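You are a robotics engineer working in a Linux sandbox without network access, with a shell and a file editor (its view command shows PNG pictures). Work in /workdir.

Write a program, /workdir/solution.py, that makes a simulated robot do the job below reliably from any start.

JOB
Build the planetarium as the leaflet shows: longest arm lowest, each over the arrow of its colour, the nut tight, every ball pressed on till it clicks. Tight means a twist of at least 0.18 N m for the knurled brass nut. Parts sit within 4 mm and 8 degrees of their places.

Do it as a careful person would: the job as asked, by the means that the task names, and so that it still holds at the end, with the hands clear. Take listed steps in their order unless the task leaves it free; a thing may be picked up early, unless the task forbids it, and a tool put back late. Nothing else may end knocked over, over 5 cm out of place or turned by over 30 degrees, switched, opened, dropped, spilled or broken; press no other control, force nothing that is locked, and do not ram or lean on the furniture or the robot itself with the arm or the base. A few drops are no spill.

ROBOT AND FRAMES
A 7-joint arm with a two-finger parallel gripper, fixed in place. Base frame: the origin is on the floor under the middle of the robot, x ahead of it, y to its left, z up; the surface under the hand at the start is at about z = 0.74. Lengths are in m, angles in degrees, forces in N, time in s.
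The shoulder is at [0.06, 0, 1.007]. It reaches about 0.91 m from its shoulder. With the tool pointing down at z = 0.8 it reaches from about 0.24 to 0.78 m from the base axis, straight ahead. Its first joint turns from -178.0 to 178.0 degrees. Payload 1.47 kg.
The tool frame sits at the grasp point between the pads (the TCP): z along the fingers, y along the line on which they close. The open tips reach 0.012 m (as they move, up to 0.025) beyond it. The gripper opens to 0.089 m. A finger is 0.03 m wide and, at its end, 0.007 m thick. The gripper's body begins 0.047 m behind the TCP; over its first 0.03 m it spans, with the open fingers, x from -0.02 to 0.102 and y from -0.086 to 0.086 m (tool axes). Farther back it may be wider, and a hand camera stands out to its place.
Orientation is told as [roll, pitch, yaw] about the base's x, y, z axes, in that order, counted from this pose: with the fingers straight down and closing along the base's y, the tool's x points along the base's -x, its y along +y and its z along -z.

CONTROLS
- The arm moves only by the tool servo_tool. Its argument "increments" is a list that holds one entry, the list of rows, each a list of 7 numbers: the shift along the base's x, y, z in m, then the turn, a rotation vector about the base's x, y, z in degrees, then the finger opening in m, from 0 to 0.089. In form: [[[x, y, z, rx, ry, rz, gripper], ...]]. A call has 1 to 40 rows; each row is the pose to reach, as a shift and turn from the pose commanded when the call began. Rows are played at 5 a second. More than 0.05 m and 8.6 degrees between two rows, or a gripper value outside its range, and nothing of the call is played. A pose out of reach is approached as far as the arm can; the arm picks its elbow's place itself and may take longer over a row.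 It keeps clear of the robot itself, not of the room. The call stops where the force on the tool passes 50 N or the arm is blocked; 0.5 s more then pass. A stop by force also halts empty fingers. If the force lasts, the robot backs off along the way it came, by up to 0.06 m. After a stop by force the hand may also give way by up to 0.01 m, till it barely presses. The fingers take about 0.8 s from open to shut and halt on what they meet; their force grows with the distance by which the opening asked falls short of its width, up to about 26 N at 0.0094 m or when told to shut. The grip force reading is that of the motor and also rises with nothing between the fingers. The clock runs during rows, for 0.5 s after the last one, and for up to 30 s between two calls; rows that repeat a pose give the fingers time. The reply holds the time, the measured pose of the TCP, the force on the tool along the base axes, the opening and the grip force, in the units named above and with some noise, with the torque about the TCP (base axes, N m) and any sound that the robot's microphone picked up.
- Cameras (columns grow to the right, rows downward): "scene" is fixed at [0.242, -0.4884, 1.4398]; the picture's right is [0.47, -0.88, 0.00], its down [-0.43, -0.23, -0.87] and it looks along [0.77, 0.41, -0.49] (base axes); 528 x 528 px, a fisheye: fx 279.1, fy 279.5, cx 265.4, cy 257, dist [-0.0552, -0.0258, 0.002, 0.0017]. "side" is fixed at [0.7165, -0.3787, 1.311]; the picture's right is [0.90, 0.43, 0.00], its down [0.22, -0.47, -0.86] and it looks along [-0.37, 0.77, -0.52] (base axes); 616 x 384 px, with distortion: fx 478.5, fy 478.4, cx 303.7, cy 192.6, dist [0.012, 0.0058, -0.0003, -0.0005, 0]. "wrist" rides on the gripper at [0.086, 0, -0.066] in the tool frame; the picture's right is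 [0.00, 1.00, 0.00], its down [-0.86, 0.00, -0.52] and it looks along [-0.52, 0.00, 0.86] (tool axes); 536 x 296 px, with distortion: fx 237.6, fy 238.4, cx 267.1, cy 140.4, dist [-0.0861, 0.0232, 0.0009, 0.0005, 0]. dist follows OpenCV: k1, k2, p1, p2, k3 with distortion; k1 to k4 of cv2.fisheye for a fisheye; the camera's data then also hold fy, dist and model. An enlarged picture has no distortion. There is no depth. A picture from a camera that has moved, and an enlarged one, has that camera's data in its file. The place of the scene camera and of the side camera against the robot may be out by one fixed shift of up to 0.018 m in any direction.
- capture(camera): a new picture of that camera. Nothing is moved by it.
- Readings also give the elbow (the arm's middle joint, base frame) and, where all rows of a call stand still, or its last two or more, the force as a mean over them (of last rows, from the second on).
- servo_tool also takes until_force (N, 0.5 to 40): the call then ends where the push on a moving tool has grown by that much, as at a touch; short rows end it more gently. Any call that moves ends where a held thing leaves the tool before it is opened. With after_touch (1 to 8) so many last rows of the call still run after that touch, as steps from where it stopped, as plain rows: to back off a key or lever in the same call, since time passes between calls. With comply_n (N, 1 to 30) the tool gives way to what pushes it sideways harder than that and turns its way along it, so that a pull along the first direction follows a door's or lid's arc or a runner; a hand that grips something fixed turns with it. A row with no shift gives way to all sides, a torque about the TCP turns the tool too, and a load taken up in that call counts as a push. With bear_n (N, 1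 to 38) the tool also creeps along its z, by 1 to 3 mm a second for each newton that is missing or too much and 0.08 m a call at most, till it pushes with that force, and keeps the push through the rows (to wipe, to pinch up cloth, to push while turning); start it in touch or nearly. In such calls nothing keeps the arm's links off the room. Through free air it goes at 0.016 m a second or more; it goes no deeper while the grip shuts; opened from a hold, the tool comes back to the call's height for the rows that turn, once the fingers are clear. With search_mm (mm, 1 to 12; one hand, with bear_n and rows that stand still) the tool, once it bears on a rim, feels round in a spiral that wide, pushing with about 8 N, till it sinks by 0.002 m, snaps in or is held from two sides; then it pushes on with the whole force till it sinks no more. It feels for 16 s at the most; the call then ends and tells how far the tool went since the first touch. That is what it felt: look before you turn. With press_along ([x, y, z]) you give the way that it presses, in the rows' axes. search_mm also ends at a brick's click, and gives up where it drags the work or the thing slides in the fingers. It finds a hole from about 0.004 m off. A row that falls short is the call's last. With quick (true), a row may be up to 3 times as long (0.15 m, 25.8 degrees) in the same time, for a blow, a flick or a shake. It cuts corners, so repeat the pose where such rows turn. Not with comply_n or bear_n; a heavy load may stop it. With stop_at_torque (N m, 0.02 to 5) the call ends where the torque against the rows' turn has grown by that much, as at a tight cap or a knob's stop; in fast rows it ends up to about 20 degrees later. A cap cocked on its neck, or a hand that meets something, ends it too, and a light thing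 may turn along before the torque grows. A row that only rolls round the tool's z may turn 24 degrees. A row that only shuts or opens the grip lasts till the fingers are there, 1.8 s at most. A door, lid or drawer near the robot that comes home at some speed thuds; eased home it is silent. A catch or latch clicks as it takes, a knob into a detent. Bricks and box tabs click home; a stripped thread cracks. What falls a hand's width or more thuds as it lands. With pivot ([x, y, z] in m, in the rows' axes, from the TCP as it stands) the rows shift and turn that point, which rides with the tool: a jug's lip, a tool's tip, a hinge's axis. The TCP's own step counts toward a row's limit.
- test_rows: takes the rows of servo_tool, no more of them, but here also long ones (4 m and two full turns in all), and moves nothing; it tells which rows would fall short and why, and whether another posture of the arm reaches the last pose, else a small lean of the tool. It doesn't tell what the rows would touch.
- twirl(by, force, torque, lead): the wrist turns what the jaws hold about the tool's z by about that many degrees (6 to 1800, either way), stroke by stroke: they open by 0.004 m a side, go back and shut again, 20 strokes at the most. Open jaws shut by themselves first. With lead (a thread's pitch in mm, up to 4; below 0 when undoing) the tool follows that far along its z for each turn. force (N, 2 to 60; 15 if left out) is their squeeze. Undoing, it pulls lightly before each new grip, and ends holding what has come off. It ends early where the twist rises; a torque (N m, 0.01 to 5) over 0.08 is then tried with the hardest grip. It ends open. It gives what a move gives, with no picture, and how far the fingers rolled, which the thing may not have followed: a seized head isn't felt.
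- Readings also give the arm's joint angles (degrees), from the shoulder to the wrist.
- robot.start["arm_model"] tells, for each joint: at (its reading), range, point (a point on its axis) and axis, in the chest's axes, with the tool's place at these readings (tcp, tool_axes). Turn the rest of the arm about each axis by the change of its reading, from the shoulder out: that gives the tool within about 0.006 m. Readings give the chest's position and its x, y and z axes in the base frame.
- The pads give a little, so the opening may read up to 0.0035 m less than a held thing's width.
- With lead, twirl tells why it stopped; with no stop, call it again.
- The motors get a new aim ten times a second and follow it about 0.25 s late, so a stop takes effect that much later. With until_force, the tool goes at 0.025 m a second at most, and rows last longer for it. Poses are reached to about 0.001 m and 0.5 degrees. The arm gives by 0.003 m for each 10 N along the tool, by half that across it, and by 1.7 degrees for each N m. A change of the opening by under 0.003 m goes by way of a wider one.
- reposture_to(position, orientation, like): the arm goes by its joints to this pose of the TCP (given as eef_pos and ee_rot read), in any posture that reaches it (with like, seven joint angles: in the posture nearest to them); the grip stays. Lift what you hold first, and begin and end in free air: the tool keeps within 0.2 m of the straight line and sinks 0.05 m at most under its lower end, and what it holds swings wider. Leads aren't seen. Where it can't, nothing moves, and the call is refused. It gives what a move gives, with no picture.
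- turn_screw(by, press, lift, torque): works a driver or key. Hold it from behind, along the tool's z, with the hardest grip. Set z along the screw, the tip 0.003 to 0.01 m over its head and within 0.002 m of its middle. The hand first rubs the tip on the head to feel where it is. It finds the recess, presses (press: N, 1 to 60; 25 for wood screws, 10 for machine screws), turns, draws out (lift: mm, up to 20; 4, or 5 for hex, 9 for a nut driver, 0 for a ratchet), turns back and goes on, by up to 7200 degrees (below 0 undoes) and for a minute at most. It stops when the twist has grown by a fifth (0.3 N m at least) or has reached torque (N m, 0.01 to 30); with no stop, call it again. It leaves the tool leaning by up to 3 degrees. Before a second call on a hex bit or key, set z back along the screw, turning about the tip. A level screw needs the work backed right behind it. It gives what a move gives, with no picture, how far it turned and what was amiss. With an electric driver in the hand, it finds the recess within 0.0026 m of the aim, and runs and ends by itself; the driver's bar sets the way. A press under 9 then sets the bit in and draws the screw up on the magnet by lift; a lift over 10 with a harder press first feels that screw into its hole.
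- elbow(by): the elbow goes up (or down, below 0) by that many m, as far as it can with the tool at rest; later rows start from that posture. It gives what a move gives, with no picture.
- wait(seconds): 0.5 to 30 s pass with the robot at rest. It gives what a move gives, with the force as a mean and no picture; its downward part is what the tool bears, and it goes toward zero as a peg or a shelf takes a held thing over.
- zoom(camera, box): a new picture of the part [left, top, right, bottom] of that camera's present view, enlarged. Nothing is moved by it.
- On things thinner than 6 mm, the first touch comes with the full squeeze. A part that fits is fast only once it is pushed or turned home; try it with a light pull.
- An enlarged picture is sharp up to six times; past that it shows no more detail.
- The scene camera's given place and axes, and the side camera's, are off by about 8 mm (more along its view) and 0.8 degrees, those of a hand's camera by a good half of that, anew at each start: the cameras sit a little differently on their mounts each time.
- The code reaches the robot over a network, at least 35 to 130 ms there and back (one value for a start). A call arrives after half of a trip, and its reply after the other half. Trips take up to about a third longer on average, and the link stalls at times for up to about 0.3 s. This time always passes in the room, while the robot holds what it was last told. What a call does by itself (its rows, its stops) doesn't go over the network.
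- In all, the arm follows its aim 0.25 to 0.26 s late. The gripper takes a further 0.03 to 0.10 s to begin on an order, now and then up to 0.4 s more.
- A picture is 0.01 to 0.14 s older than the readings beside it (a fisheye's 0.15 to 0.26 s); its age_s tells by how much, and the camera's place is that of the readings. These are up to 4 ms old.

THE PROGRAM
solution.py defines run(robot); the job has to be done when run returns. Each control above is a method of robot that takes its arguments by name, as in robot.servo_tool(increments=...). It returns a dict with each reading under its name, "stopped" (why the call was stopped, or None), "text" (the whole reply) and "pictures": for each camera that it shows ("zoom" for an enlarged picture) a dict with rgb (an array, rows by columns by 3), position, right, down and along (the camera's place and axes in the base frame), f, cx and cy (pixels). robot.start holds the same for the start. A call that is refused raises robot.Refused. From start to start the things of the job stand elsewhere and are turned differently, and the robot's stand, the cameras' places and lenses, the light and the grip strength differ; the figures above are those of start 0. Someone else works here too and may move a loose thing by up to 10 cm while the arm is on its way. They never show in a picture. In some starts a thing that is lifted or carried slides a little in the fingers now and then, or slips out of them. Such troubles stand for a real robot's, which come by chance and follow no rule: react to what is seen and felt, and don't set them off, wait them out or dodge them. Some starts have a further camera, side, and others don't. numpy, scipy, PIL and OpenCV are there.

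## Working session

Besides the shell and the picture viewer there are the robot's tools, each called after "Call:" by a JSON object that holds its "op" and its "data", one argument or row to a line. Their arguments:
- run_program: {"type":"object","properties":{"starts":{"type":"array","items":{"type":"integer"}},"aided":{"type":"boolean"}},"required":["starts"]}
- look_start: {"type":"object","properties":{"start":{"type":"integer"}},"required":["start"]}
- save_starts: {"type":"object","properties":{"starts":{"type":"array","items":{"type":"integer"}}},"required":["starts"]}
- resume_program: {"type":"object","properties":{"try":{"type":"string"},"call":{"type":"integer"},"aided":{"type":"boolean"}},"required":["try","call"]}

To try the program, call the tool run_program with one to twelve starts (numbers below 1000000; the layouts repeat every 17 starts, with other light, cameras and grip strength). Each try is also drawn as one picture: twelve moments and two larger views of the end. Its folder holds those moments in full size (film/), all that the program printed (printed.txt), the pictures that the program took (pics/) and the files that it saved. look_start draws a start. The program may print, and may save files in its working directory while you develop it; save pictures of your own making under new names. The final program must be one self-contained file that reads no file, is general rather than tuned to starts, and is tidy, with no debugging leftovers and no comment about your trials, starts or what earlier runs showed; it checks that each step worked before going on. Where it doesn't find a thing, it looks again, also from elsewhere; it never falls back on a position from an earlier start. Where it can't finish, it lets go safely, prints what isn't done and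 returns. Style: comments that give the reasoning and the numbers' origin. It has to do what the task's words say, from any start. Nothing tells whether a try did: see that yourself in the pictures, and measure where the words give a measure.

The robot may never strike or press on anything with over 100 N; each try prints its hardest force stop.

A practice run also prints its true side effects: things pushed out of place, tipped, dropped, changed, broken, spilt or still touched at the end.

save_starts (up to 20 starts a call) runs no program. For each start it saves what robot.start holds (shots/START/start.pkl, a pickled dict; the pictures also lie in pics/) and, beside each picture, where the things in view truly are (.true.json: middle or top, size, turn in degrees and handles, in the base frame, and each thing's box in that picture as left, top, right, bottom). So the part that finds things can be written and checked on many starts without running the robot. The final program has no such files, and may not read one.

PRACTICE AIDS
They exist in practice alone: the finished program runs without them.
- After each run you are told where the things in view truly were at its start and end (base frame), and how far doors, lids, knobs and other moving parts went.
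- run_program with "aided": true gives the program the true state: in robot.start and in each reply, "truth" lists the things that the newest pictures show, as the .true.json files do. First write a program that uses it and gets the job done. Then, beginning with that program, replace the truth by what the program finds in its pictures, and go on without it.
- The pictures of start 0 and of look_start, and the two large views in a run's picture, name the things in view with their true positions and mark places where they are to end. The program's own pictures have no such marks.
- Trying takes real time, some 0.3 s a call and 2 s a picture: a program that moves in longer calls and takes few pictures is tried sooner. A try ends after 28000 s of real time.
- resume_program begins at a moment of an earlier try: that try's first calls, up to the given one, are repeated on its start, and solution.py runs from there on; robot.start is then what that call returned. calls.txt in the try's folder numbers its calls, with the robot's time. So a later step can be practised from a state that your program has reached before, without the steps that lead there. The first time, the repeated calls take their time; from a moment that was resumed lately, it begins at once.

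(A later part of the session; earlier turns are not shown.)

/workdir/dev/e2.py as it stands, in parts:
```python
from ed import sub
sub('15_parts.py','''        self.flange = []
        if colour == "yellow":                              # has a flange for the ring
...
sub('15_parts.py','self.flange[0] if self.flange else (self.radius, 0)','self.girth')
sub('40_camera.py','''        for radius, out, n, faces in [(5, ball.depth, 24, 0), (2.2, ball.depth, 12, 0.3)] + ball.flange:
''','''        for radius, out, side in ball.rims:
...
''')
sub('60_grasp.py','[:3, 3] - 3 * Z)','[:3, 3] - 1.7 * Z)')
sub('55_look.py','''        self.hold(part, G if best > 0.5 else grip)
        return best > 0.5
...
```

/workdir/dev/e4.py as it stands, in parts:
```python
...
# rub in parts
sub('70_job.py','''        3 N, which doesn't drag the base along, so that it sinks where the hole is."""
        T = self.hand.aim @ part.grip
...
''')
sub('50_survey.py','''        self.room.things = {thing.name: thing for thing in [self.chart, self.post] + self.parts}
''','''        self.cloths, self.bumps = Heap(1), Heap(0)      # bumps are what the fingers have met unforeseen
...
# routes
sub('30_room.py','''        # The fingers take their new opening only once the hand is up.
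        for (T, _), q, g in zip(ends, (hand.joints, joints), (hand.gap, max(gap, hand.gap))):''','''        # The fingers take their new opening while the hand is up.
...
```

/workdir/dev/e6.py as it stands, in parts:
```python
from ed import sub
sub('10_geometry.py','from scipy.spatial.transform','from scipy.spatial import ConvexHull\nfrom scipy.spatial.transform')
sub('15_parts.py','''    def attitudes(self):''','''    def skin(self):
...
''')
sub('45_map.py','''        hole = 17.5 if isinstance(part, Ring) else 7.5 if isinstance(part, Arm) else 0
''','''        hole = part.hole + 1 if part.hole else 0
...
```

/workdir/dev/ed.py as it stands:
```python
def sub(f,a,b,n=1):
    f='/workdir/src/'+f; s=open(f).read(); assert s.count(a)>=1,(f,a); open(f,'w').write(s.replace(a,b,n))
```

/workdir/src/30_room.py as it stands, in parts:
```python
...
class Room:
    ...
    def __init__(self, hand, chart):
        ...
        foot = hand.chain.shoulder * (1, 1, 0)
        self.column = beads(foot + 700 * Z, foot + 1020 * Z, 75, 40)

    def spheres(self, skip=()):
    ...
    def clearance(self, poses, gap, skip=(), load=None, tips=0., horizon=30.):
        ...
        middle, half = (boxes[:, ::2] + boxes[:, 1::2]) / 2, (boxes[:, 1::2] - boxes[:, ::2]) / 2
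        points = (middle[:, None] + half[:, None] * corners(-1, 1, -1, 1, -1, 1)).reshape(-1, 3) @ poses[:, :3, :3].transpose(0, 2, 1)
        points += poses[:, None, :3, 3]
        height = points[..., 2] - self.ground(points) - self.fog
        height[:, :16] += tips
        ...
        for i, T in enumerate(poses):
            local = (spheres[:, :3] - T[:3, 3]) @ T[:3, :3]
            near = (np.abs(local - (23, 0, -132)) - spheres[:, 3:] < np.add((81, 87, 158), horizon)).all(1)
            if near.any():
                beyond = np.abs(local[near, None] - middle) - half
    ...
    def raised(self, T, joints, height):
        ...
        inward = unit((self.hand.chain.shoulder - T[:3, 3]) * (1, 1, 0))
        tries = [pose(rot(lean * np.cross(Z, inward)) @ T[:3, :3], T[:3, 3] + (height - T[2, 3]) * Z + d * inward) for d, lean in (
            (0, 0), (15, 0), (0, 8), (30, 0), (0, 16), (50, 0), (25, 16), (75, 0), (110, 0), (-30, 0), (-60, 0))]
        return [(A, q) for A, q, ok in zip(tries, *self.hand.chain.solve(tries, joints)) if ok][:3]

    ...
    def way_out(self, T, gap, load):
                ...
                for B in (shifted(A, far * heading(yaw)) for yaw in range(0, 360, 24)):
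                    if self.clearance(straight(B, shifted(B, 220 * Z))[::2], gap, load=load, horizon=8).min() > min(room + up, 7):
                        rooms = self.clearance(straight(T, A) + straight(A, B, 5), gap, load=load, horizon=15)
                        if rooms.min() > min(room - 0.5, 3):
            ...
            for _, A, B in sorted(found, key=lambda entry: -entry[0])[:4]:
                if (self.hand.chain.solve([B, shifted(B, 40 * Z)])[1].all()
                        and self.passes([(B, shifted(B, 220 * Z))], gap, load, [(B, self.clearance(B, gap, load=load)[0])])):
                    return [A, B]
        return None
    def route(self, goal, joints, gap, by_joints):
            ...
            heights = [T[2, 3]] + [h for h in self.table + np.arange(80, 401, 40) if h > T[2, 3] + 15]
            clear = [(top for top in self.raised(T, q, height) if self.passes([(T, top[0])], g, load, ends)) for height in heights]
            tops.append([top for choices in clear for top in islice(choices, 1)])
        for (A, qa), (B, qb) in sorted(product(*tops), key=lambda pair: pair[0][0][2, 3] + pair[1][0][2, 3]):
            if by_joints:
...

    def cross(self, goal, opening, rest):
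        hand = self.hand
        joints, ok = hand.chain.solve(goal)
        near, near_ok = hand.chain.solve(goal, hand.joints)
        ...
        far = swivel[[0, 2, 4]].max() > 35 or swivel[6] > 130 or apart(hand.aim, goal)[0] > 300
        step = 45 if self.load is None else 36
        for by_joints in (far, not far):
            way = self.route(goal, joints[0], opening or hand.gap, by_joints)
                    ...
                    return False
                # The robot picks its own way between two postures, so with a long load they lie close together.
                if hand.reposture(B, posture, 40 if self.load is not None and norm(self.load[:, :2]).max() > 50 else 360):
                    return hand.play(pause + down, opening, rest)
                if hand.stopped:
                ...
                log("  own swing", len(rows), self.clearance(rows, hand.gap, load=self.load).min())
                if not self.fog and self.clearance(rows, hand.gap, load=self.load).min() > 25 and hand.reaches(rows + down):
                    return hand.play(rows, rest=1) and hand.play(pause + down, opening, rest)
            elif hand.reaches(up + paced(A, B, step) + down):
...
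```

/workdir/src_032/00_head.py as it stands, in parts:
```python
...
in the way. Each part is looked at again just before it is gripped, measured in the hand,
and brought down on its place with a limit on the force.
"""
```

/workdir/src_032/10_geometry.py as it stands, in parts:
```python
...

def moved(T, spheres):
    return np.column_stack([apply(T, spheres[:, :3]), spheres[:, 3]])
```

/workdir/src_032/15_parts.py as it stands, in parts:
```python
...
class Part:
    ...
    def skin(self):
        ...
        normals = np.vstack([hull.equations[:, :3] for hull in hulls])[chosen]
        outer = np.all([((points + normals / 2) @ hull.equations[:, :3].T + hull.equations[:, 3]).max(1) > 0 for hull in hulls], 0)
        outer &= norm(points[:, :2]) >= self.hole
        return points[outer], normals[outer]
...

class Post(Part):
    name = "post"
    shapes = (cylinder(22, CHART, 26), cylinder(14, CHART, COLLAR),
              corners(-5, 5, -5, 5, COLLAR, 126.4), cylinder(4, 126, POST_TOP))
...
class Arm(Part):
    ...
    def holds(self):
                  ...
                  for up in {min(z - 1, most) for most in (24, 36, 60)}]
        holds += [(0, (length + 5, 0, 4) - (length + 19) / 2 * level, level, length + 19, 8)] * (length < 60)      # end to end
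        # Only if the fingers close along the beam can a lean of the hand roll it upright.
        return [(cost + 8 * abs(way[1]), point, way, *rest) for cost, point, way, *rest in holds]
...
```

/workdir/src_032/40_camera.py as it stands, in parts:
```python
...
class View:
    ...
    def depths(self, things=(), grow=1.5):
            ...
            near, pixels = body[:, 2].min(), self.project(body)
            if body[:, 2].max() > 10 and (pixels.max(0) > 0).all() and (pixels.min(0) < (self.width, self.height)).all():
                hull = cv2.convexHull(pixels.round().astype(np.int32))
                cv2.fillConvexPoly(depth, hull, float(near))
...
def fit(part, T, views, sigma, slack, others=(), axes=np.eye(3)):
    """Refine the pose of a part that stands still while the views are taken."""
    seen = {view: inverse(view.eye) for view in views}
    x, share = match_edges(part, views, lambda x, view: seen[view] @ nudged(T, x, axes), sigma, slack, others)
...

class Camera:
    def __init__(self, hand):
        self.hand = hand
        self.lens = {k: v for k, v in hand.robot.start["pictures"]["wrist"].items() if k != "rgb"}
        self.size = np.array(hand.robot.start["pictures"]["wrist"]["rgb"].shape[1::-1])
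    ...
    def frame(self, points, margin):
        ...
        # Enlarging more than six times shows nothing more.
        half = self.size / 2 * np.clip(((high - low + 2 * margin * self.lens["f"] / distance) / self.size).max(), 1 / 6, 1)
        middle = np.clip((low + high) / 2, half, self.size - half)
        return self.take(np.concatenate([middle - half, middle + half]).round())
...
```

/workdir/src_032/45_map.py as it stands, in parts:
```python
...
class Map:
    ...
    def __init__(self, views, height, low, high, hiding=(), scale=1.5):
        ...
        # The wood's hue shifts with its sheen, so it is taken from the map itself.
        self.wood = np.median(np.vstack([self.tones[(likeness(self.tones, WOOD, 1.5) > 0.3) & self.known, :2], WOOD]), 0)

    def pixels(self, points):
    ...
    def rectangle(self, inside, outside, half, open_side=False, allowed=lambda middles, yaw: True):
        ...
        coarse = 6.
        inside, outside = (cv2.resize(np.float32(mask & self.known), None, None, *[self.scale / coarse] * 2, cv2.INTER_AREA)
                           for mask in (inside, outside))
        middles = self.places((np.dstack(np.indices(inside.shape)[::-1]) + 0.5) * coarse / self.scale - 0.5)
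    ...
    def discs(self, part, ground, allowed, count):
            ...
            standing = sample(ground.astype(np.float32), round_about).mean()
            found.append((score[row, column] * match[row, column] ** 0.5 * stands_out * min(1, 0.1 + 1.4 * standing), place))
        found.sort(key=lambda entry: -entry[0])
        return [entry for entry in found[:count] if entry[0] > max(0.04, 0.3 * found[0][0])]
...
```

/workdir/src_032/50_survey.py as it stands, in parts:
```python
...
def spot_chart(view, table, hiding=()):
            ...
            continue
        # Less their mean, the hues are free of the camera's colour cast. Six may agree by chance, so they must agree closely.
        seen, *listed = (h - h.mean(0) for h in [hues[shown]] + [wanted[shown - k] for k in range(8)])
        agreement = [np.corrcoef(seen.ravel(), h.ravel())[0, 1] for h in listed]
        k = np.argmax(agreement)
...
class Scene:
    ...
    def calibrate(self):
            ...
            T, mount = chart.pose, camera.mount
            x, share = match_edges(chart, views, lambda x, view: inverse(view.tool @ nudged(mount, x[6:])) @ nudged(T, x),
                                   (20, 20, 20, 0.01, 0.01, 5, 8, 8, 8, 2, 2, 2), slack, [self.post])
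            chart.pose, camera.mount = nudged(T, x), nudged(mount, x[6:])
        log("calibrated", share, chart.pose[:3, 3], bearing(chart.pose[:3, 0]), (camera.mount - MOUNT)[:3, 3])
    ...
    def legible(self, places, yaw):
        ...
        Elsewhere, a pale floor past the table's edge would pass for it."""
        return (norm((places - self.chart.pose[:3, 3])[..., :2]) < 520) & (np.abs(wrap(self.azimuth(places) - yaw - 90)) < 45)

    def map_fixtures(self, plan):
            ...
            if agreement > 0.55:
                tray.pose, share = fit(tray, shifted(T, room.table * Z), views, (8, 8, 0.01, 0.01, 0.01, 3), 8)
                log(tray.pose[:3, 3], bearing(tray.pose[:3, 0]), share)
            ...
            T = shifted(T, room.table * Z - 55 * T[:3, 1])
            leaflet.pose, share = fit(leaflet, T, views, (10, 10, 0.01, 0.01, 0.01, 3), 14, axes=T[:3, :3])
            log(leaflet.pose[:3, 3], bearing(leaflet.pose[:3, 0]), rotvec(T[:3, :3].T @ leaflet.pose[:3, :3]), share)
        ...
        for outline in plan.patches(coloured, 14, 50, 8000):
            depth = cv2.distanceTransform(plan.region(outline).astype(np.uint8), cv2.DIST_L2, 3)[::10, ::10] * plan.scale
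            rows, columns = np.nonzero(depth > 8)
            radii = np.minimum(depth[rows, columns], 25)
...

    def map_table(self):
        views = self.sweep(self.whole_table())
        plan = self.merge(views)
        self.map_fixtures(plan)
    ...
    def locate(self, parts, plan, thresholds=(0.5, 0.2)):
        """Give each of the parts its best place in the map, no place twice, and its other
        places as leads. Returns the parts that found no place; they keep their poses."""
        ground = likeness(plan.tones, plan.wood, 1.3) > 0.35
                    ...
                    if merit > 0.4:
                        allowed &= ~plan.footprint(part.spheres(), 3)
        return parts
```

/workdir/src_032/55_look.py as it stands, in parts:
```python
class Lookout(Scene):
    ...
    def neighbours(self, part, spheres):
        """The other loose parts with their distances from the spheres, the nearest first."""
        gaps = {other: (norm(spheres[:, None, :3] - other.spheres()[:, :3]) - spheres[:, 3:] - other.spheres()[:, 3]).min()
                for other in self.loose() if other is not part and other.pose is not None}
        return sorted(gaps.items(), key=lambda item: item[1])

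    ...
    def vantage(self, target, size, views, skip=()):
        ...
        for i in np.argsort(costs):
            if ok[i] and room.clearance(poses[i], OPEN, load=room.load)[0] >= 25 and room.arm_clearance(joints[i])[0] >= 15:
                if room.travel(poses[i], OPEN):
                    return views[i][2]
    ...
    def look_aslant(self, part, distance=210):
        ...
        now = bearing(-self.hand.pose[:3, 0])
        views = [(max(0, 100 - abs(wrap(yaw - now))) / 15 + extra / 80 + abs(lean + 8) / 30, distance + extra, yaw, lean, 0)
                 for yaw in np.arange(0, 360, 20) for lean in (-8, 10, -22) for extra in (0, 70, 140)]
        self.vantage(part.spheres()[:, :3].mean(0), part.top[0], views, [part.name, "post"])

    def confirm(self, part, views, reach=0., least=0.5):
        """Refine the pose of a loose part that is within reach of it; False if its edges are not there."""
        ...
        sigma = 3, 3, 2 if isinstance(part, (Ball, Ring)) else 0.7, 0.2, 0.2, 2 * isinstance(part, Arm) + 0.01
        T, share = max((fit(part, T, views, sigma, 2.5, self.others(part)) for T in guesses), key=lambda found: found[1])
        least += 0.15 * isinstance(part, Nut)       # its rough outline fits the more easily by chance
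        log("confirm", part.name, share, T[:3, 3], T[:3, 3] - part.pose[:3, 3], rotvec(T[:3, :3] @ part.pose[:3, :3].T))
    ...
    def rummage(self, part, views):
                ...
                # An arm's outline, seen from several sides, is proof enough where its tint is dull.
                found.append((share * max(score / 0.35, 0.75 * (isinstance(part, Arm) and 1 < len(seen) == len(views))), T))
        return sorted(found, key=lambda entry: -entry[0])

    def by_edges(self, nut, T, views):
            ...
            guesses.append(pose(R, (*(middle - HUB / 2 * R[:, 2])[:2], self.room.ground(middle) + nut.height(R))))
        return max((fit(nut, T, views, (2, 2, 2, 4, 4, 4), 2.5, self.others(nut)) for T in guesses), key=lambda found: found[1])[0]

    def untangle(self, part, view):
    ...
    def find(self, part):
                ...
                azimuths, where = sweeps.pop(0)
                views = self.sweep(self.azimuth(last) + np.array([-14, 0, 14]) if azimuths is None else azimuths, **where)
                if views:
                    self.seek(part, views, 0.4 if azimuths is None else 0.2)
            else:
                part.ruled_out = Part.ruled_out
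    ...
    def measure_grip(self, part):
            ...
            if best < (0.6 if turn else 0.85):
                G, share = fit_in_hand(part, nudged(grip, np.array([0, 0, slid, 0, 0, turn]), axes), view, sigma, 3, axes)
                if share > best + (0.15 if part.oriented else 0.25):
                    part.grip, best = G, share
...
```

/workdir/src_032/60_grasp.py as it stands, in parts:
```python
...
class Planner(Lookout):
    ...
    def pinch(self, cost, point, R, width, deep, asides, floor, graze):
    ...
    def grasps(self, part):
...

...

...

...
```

```bash
cd /workdir/dev; cat > e1.py <<'E'
from ed import sub
# ---- head
sub('00_head.py','''and brought down on its place with a limit on the force.
''','''and brought down on its place with a limit on the force.

Parts are measured by fitting the edges of their models to pictures. The share of the edges
that is found tells whether a part is there: it is about 0.9 in a clear view, and seldom over
0.4 by chance. Grips, views and places are chosen by costs. Their weights are judged, not
measured: one unit is a slight drawback, like a lean of 60 degrees or 7 mm of room instead of 12.
''')
# ---- parts
f='15_parts.py'
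sub(f,'''        outer = np.all([((points + normals / 2) @ hull.equations[:, :3].T + hull.equations[:, 3]).max(1) > 0 for hull in hulls], 0)
''','''        probes = points + normals / 2
        outer = np.all([(probes @ hull.equations[:, :3].T + hull.equations[:, 3]).max(1) > 0 for hull in hulls], 0)
''')
sub(f,'''        holds += [(0, (length + 5, 0, 4) - (length + 19) / 2 * level, level, length + 19, 8)] * (length < 60)      # end to end
''','''        if length < 60:     # a short one fits between the fingers end to end
            holds.append((0, (length + 5, 0, 4) - (length + 19) / 2 * level, level, length + 19, 8))
''')
sub(f,'''class Post(Part):
''','''class Post(Part):
    """The collar, the square post and the threaded stud on top, in the base's frame."""
''')
# ---- room
f='30_room.py'
sub(f,'''        points = (middle[:, None] + half[:, None] * corners(-1, 1, -1, 1, -1, 1)).reshape(-1, 3) @ poses[:, :3, :3].transpose(0, 2, 1)
        points += poses[:, None, :3, 3]
''','''        points = (middle[:, None] + half[:, None] * corners(-1, 1, -1, 1, -1, 1)).reshape(-1, 3)
        points = points @ poses[:, :3, :3].transpose(0, 2, 1) + poses[:, None, :3, 3]
''')
sub(f,'''            local = (spheres[:, :3] - T[:3, 3]) @ T[:3, :3]
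''','''            local = (spheres[:, :3] - T[:3, 3]) @ T[:3, :3]
            # Only what is near one box round the whole hand needs a closer look.
''')
sub(f,'''        tries = [pose(rot(lean * np.cross(Z, inward)) @ T[:3, :3], T[:3, 3] + (height - T[2, 3]) * Z + d * inward) for d, lean in (
            (0, 0), (15, 0), (0, 8), (30, 0), (0, 16), (50, 0), (25, 16), (75, 0), (110, 0), (-30, 0), (-60, 0))]
''','''        changes = (0, 0), (15, 0), (0, 8), (30, 0), (0, 16), (50, 0), (25, 16), (75, 0), (110, 0), (-30, 0), (-60, 0)
        tries = [pose(rot(lean * np.cross(Z, inward)) @ T[:3, :3], T[:3, 3] + (height - T[2, 3]) * Z + d * inward)
                 for d, lean in changes]
''')
sub(f,'''                    if self.clearance(straight(B, shifted(B, 220 * Z))[::2], gap, load=load, horizon=8).min() > min(room + up, 7):
''','''                    climb = straight(B, shifted(B, 220 * Z))[::2]
                    if self.clearance(climb, gap, load=load, horizon=8).min() > min(room + up, 7):
''')
sub(f,'''                if (self.hand.chain.solve([B, shifted(B, 40 * Z)])[1].all()
                        and self.passes([(B, shifted(B, 220 * Z))], gap, load, [(B, self.clearance(B, gap, load=load)[0])])):
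''','''                if self.hand.chain.solve([B, shifted(B, 40 * Z)])[1].all() and self.passes(
                        [(B, shifted(B, 220 * Z))], gap, load, [(B, self.clearance(B, gap, load=load)[0])]):
''')
sub(f,'''            clear = [(top for top in self.raised(T, q, height) if self.passes([(T, top[0])], g, load, ends)) for height in heights]
''','''            clear = [(top for top in self.raised(T, q, height) if self.passes([(T, top[0])], g, load, ends))
                     for height in heights]
''')
sub(f,'''    def cross(self, goal, opening, rest):
''','''    def cross(self, goal, opening, rest):
        """Up, across and down between two poses that have open air over them."""
''')
sub(f,'''        step = 45 if self.load is None else 36
''','''        step = 45 if self.load is None else 36      # a row may be 50 mm long
        # The robot picks its own way between two postures, so with a long load they are to lie close together.
        stride = 40 if self.load is not None and norm(self.load[:, :2]).max() > 50 else 360
''')
sub(f,'''                # The robot picks its own way between two postures, so with a long load they lie close together.
                if hand.reposture(B, posture, 40 if self.load is not None and norm(self.load[:, :2]).max() > 50 else 360):
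''','''                if hand.reposture(B, posture, stride):
''')
sub(f,'''                if not self.fog and self.clearance(rows, hand.gap, load=self.load).min() > 25 and hand.reaches(rows + down):
''','''                clear = not self.fog and self.clearance(rows, hand.gap, load=self.load).min() > 25
                if clear and hand.reaches(rows + down):
''')
sub(f,'''        self.column = beads(foot + 700 * Z, foot + 1020 * Z, 75, 40)
''','''        self.column = beads(foot + 700 * Z, foot + 1020 * Z, 75, 40)    # the robot's own, up to its shoulder
''')
# ---- camera
f='40_camera.py'
sub(f,'''            if body[:, 2].max() > 10 and (pixels.max(0) > 0).all() and (pixels.min(0) < (self.width, self.height)).all():
''','''            in_picture = (pixels.max(0) > 0).all() and (pixels.min(0) < (self.width, self.height)).all()
            if body[:, 2].max() > 10 and in_picture:
''')
sub(f,'''        half = self.size / 2 * np.clip(((high - low + 2 * margin * self.lens["f"] / distance) / self.size).max(), 1 / 6, 1)
''','''        extent = high - low + 2 * margin * self.lens["f"] / distance
        half = self.size / 2 * np.clip((extent / self.size).max(), 1 / 6, 1)
''')
sub(f,'''class Camera:
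''','''class Camera:
    """Takes enlarged pictures, which are free of distortion, and holds the camera's measured errors."""

''')
sub(f,'''    """Refine the pose of a part that stands still while the views are taken."""''','''    """Refine the pose of a part that stands still while the views are taken.
    sigma is how far the pose may be out: three shifts and three turns, in the given axes."""''')
# ---- map
f='45_map.py'
sub(f,'''        self.wood = np.median(np.vstack([self.tones[(likeness(self.tones, WOOD, 1.5) > 0.3) & self.known, :2], WOOD]), 0)
''','''        wooden = (likeness(self.tones, WOOD, 1.5) > 0.3) & self.known
        self.wood = np.median(np.vstack([self.tones[wooden, :2], WOOD]), 0)
''')
sub(f,'''        inside, outside = (cv2.resize(np.float32(mask & self.known), None, None, *[self.scale / coarse] * 2, cv2.INTER_AREA)
''','''        shrink = self.scale / coarse
        inside, outside = (cv2.resize(np.float32(mask & self.known), None, None, shrink, shrink, cv2.INTER_AREA)
''')
sub(f,'''            found.append((score[row, column] * match[row, column] ** 0.5 * stands_out * min(1, 0.1 + 1.4 * standing), place))
''','''            total = score[row, column] * match[row, column] ** 0.5 * stands_out * min(1, 0.1 + 1.4 * standing)
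            found.append((total, place))
''')
# ---- survey
f='50_survey.py'
sub(f,'''        # Less their mean, the hues are free of the camera's colour cast. Six may agree by chance, so they must agree closely.
''','''        # Less their mean, the hues are free of the camera's colour cast.
        # As few as six may agree by chance, so these must agree more closely.
''')
sub(f,'''        return (norm((places - self.chart.pose[:3, 3])[..., :2]) < 520) & (np.abs(wrap(self.azimuth(places) - yaw - 90)) < 45)
''','''        near = norm((places - self.chart.pose[:3, 3])[..., :2]) < 520
        return near & (np.abs(wrap(self.azimuth(places) - yaw - 90)) < 45)
''')
sub(f,'''            x, share = match_edges(chart, views, lambda x, view: inverse(view.tool @ nudged(mount, x[6:])) @ nudged(T, x),
                                   (20, 20, 20, 0.01, 0.01, 5, 8, 8, 8, 2, 2, 2), slack, [self.post])
''','''            # The mount is allowed 8 mm and 2 degrees, which is well over its stated error.
            x, share = match_edges(
                chart, views, lambda x, view: inverse(view.tool @ nudged(mount, x[6:])) @ nudged(T, x),
                (20, 20, 20, 0.01, 0.01, 5, 8, 8, 8, 2, 2, 2), slack, [self.post])
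''')
sub(f,'''            depth = cv2.distanceTransform(plan.region(outline).astype(np.uint8), cv2.DIST_L2, 3)[::10, ::10] * plan.scale
''','''            mask = plan.region(outline).astype(np.uint8)
            depth = cv2.distanceTransform(mask, cv2.DIST_L2, 3)[::10, ::10] * plan.scale
''')
sub(f,'''tray.pose, share = fit(tray, shifted(T, room.table * Z), views, (8, 8, 0.01, 0.01, 0.01, 3), 8)''','''tray.pose = fit(tray, shifted(T, room.table * Z), views, (8, 8, 0.01, 0.01, 0.01, 3), 8)[0]''')
sub(f,'''leaflet.pose, share = fit(leaflet, T, views, (10, 10, 0.01, 0.01, 0.01, 3), 14, axes=T[:3, :3])''','''leaflet.pose = fit(leaflet, T, views, (10, 10, 0.01, 0.01, 0.01, 3), 14, axes=T[:3, :3])[0]''')
sub(f,'''    def map_table(self):
''','''    def map_table(self):
        """Find the fixtures, the parts and the places where a part can be set down."""
''')
sub(f,'''places as leads. Returns the parts that found no place; they keep their poses."""''','''places as leads. A part that finds no place keeps its pose."""''')
sub(f,'''                        allowed &= ~plan.footprint(part.spheres(), 3)
        return parts
''','''                        allowed &= ~plan.footprint(part.spheres(), 3)
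''') if '''3)
        return parts''' in open('/workdir/src/'+f).read() else print('locate: manual')
# ---- look
f='55_look.py'
sub(f,'''        gaps = {other: (norm(spheres[:, None, :3] - other.spheres()[:, :3]) - spheres[:, 3:] - other.spheres()[:, 3]).min()
                for other in self.loose() if other is not part and other.pose is not None}
''','''        gaps = {other: gaps_between(spheres, other.spheres()).min()
                for other in self.loose() if other is not part and other.pose is not None}
''')
sub('10_geometry.py','''def moved(T, spheres):''','''def gaps_between(spheres, others):
    return norm(spheres[:, None, :3] - others[:, :3]) - spheres[:, 3:] - others[:, 3]


def moved(T, spheres):''')
sub(f,'''            if ok[i] and room.clearance(poses[i], OPEN, load=room.load)[0] >= 25 and room.arm_clearance(joints[i])[0] >= 15:
''','''            if (ok[i] and room.clearance(poses[i], OPEN, load=room.load)[0] >= 25
                    and room.arm_clearance(joints[i])[0] >= 15):
''')
sub(f,'''        views = [(max(0, 100 - abs(wrap(yaw - now))) / 15 + extra / 80 + abs(lean + 8) / 30, distance + extra, yaw, lean, 0)
''','''        views = [(max(0, 100 - abs(wrap(yaw - now))) / 15 + extra / 80 + abs(lean + 8) / 30,
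                  distance + extra, yaw, lean, 0)
''')
sub(f,'''        T, share = max((fit(part, T, views, sigma, 2.5, self.others(part)) for T in guesses), key=lambda found: found[1])
''','''        T, share = self.best_fit(part, guesses, views, sigma)
''')
sub(f,'''    def confirm(self, part, views, reach=0., least=0.5):''','''    def best_fit(self, part, guesses, views, sigma):
        return max((fit(part, T, views, sigma, 2.5, self.others(part)) for T in guesses), key=lambda found: found[1])

    def confirm(self, part, views, reach=0., least=0.5):''')
sub(f,'''        return max((fit(nut, T, views, (2, 2, 2, 4, 4, 4), 2.5, self.others(nut)) for T in guesses), key=lambda found: found[1])[0]
''','''        return self.best_fit(nut, guesses, views, (2, 2, 2, 4, 4, 4))[0]
''')
sub(f,'''                found.append((share * max(score / 0.35, 0.75 * (isinstance(part, Arm) and 1 < len(seen) == len(views))), T))
''','''                proven = isinstance(part, Arm) and 1 < len(seen) == len(views)
                found.append((share * max(score / 0.35, 0.75 * proven), T))
''')
sub(f,'''                views = self.sweep(self.azimuth(last) + np.array([-14, 0, 14]) if azimuths is None else azimuths, **where)
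                if views:
                    self.seek(part, views, 0.4 if azimuths is None else 0.2)
''','''                near_by = azimuths is None
                views = self.sweep(self.azimuth(last) + np.array([-14, 0, 14]) if near_by else azimuths, **where)
                if views:
                    self.seek(part, views, 0.4 if near_by else 0.2)
''')
sub(f,'''                G, share = fit_in_hand(part, nudged(grip, np.array([0, 0, slid, 0, 0, turn]), axes), view, sigma, 3, axes)
''','''                guess = nudged(grip, np.array([0, 0, slid, 0, 0, turn]), axes)
                G, share = fit_in_hand(part, guess, view, sigma, 3, axes)
''')
# ---- grasp
f='60_grasp.py'
sub(f,'''        tips = np.array([(x, side * (width / 2 + y), z) for x, z in outline for y in (0, 5, 10, 14) for side in (-1, 1)])
''','''        tips = np.array([(x, side * (width / 2 + y), z)
                         for (x, z), y, side in product(outline, (0, 5, 10, 14), (-1, 1))])
''')
sub(f,'''        lacks = np.maximum(0, (np.maximum(self.room.ground(points, 2), floor) + graze - points[..., 2]).max(1)) / -R[2, 2]
        found = [Grasp(cost + abs(aside) / 15 + 3 * lack / deep, pose(R, point - R @ (aside, 0, reach - deep + lack)), width)
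''','''        lowest = np.maximum(self.room.ground(points, 2), floor) + graze
        lacks = np.maximum(0, (lowest - points[..., 2]).max(1)) / -R[2, 2]
        found = [Grasp(cost + abs(aside) / 15 + 3 * lack / deep,
                       pose(R, point - R @ (aside, 0, reach - deep + lack)), width)
''')
sub(f,'''                    found += islice((grasp for grasp in options if not overturned or self.clear_of(part, grasp.tool, width + 8)), 1 + ball)
''','''                    free = (grasp for grasp in options if not overturned or self.clear_of(part, grasp.tool, width + 8))
                    found += islice(free, 1 + ball)
''')
sub(f,'''            costs += 3 * self.hidden(hovering, [seat[:3, 3] - part.depth * Z] * len(tools), 8, [part.name, self.carrier(part).name])
''','''            pin = seat[:3, 3] - part.depth * Z
            costs += 3 * self.hidden(hovering, [pin] * len(tools), 8, [part.name, self.carrier(part).name])
''')
sub(f,'''        picks = sorted(picks, key=lambda g: g.cost + angle_between(g.tool[:3, 2], -up) / 5 + 8 * abs(g.tool[:3, 1] @ up))
''','''        picks = sorted(picks, key=lambda grasp: (grasp.cost + angle_between(grasp.tool[:3, 2], -up) / 5
                                                 + 8 * abs(grasp.tool[:3, 1] @ up)))
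''')
sub(f,'''        return np.mean((self.room.clearance(tools, 40, [part.name], tips=40, horizon=1) > 0) & self.hand.chain.solve(tools)[1])
''','''        free = self.room.clearance(tools, 40, [part.name], tips=40, horizon=1) > 0
        return np.mean(free & self.hand.chain.solve(tools)[1])
''')
sub(f,'''                    and astray[-1] <= max(astray[0], 60) and not any(norm(track - old).max() < 12 for old in part.tracks)):
''','''                    and astray[-1] <= max(astray[0], 60)
                    and not any(norm(track - old).max() < 12 for old in part.tracks)):
''')
sub(f,'''            found += [(tilt_of(R) / part.slant + fall, pose(rot(yaw * Z) @ R, spot + height * Z)) for yaw in range(0, 360, 30)]
''','''            found += [(tilt_of(R) / part.slant + fall, pose(rot(yaw * Z) @ R, spot + height * Z))
                      for yaw in range(0, 360, 30)]
''')
sub(f,'''        costs = (np.abs(out - 500) / 100) ** 2 + np.maximum(0, 110 - free) / 25 + norm(self.spots - self.hand.pose[:3, 3]) / 250
''','''        # Best is a spot at middle reach, where the wrist is freest, with room round it and not far from here.
        costs = (np.abs(out - 500) / 100) ** 2 + np.maximum(0, 110 - free) / 25
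        costs += norm(self.spots - self.hand.pose[:3, 3]) / 250
''')
sub(f,'''                and (norm(spheres[:, None, :3] - others[:, :3]) - others[:, 3] - spheres[:, 3:] > 12).all())''','''                and (gaps_between(spheres, others) > 12).all())''')
# ---- job
f='70_job.py'
sub(f,'''class Handler(Planner):
''','''class Handler(Planner):
    """Takes parts up, sets them down and gets over troubles with them."""
''')
sub(f,'''class Job(Handler):
''','''class Job(Handler):
    """Fits the parts one by one, and checks each before the next."""
''')
sub(f,'''    def take(self, part, grasp, views):
''','''    def take(self, part, grasp, views):
        """Grip the part and lift it. A last look from just over it corrects the grip, or shows that it has gone."""
''')
sub(f,'''        tool = part.pose @ inverse(before) @ grasp.tool if isinstance(part, Arm) else shifted(grasp.tool, (part.pose - before)[:3, 3])
''','''        change = part.pose @ inverse(before) if isinstance(part, Arm) else pose(place=(part.pose - before)[:3, 3])
        tool = change @ grasp.tool
''')
sub(f,'''        pegged = isinstance(part, Ball) and tilt_of(part.pose) < 1 and room.ground(part.pose[:3, 3]) == room.table + TRAY_FLOOR
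''','''        in_tray = room.ground(part.pose[:3, 3]) == room.table + TRAY_FLOOR
        pegged = isinstance(part, Ball) and tilt_of(part.pose) < 1 and in_tray
''')
E
python3 e1.py; cd ..; grep -n "log(.*share" src/50_survey.py | cut -c1-160; tail -8 src/50_survey.py
```

```text
110:        log("calibrated", share, chart.pose[:3, 3], bearing(chart.pose[:3, 0]), (camera.mount - MOUNT)[:3, 3])
161:                log(tray.pose[:3, 3], bearing(tray.pose[:3, 0]), share)
171:            log(leaflet.pose[:3, 3], bearing(leaflet.pose[:3, 0]), rotvec(T[:3, :3].T @ leaflet.pose[:3, :3]), share)
240:            log("   cand", part.name, T[:3, 3], share, score, beam)
                    part.leads.append(T)
                    log("lead", part.name, merit, T[:3, 3])
                elif merit > least:
                    part.pose, part.merit, part.leads = T, merit, []
                    parts.remove(part)
                    log("found", part.name, T[:3, 3], bearing(T[:3, 0]), merit)
                    if merit > 0.4:
                        allowed &= ~plan.footprint(part.spheres(), 3)
```

```bash
cd /workdir/dev; cat > e1.py <<'E'
from ed import sub
sub('50_survey.py','bearing(tray.pose[:3, 0]), share)','bearing(tray.pose[:3, 0]))')
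sub('50_survey.py','leaflet.pose[:3, :3]), share)','leaflet.pose[:3, :3]))')
sub('00_head.py','''that is found tells whether a part is there: it is about 0.9 in a clear view, and seldom over
0.4 by chance. Grips, views and places are chosen by costs. Their weights are judged, not
measured: one unit is a slight drawback, like a lean of 60 degrees or 7 mm of room instead of 12.
''','''that is found tells whether a part is there: a clear view gives about 0.9, and since sheen
and shade hide some, about half will do. Grips, views and places are chosen by costs. Their
weights are judged, not measured: one unit is a slight drawback, like 7 mm of room instead of 12.
''')
E
python3 e1.py; cd ..; python3 build.py offline; cd dev; (python3 fake.py 44 | tail -1 > /tmp/f44; ) & (python3 fake.py 60 | tail -1 > /tmp/f60); wait; cat /tmp/f44 /tmp/f60; cd ..; python3 build.py final; python3 dev/lint.py;  awk 'length>120{print FNR": "$0}' solution.py; grep -n -i "trial\|start [0-9]\|earlier run\|debug\|TODO\|open(\|pickle\|truth" solution.py; grep -n "print(" solution.py
```

```text
  regrasps ['brown planet'] sim 686 real 75 carry 301s, height pct [ 96.25 170.31 202.   280.  ]
  regrasps [] sim 651 real 46 carry 298s, height pct [135.17 176.61 228.31 280.  ]
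unused solids 198 {'eye'}
unused cover 254 {'eye'}
unused cover 416 {'eye'}
never used run
no doc __init__ 21
no doc __init__ 15
no doc __init__ 12
no doc __init__ 19
no doc __init__ 16
no doc __init__ 12
{100: 236, 120: 1, 125: 1, 130: 0, 140: 0}
1938:             options = [(cost + extra / 80 + abs(lean + 14) / 40, 190 + extra, yaw, lean, up) for yaw, cost in zip(sides, dull)
1314:    def footprint(self, spheres, margin):
1683:                allowed &= ~plan.footprint(thing.spheres()[thing.spheres()[:, 2] < self.room.table + 30], 1)
1692:                          self.candidates(part, plan, ground, allowed & ~plan.footprint(barred, 0)) if merit > 0.2]
1703:                        allowed &= ~plan.footprint(part.spheres(), 3)
2467:        print(f"{subject.name}: {trouble}")
2769:        print(f"Stopped, as {trouble}. Not fitted:", ", ".join(part.name for part in job.parts if not part.seated))
2771:        print("The planetarium is built.")
```

```bash
cd /workdir/dev; cat > e1.py <<'E'
from ed import sub
sub('55_look.py',''', 190 + extra, yaw, lean, up) for yaw, cost in zip(sides, dull)
                       for lean, up in ((-14, -10), (-30, 6), (-4, -10)) for extra in (0, 70, 150)]
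''',''', 190 + extra, yaw, lean, up)
                       for yaw, cost in zip(sides, dull)
                       for lean, up in ((-14, -10), (-30, 6), (-4, -10)) for extra in (0, 70, 150)]
''')
E
python3 e1.py; cd ..; python3 build.py offline; python3 build.py final; cp solution.py final_037.py; rm -rf src_037; cp -r src src_037; md5sum solution.py; tail -16 solution.py
```

```text
1d93b23f50cc751b76dd43ea9e795c10  solution.py
        """Put down whatever is held, and take the hand up and away from the model."""
        self.empty_hand()
        self.room.travel(self.overhead(self.azimuth(self.hand.pose[:3, 3]), height=430))


def run(robot):
    job = Job(robot)
    try:
        job.survey()
        job.clear_site()
        job.finish()
    except (Trouble, robot.Refused) as trouble:
        print(f"Stopped, as {trouble}. Not fitted:", ", ".join(part.name for part in job.parts if not part.seated))
    else:
        print("The planetarium is built.")
    job.stand_clear()
```

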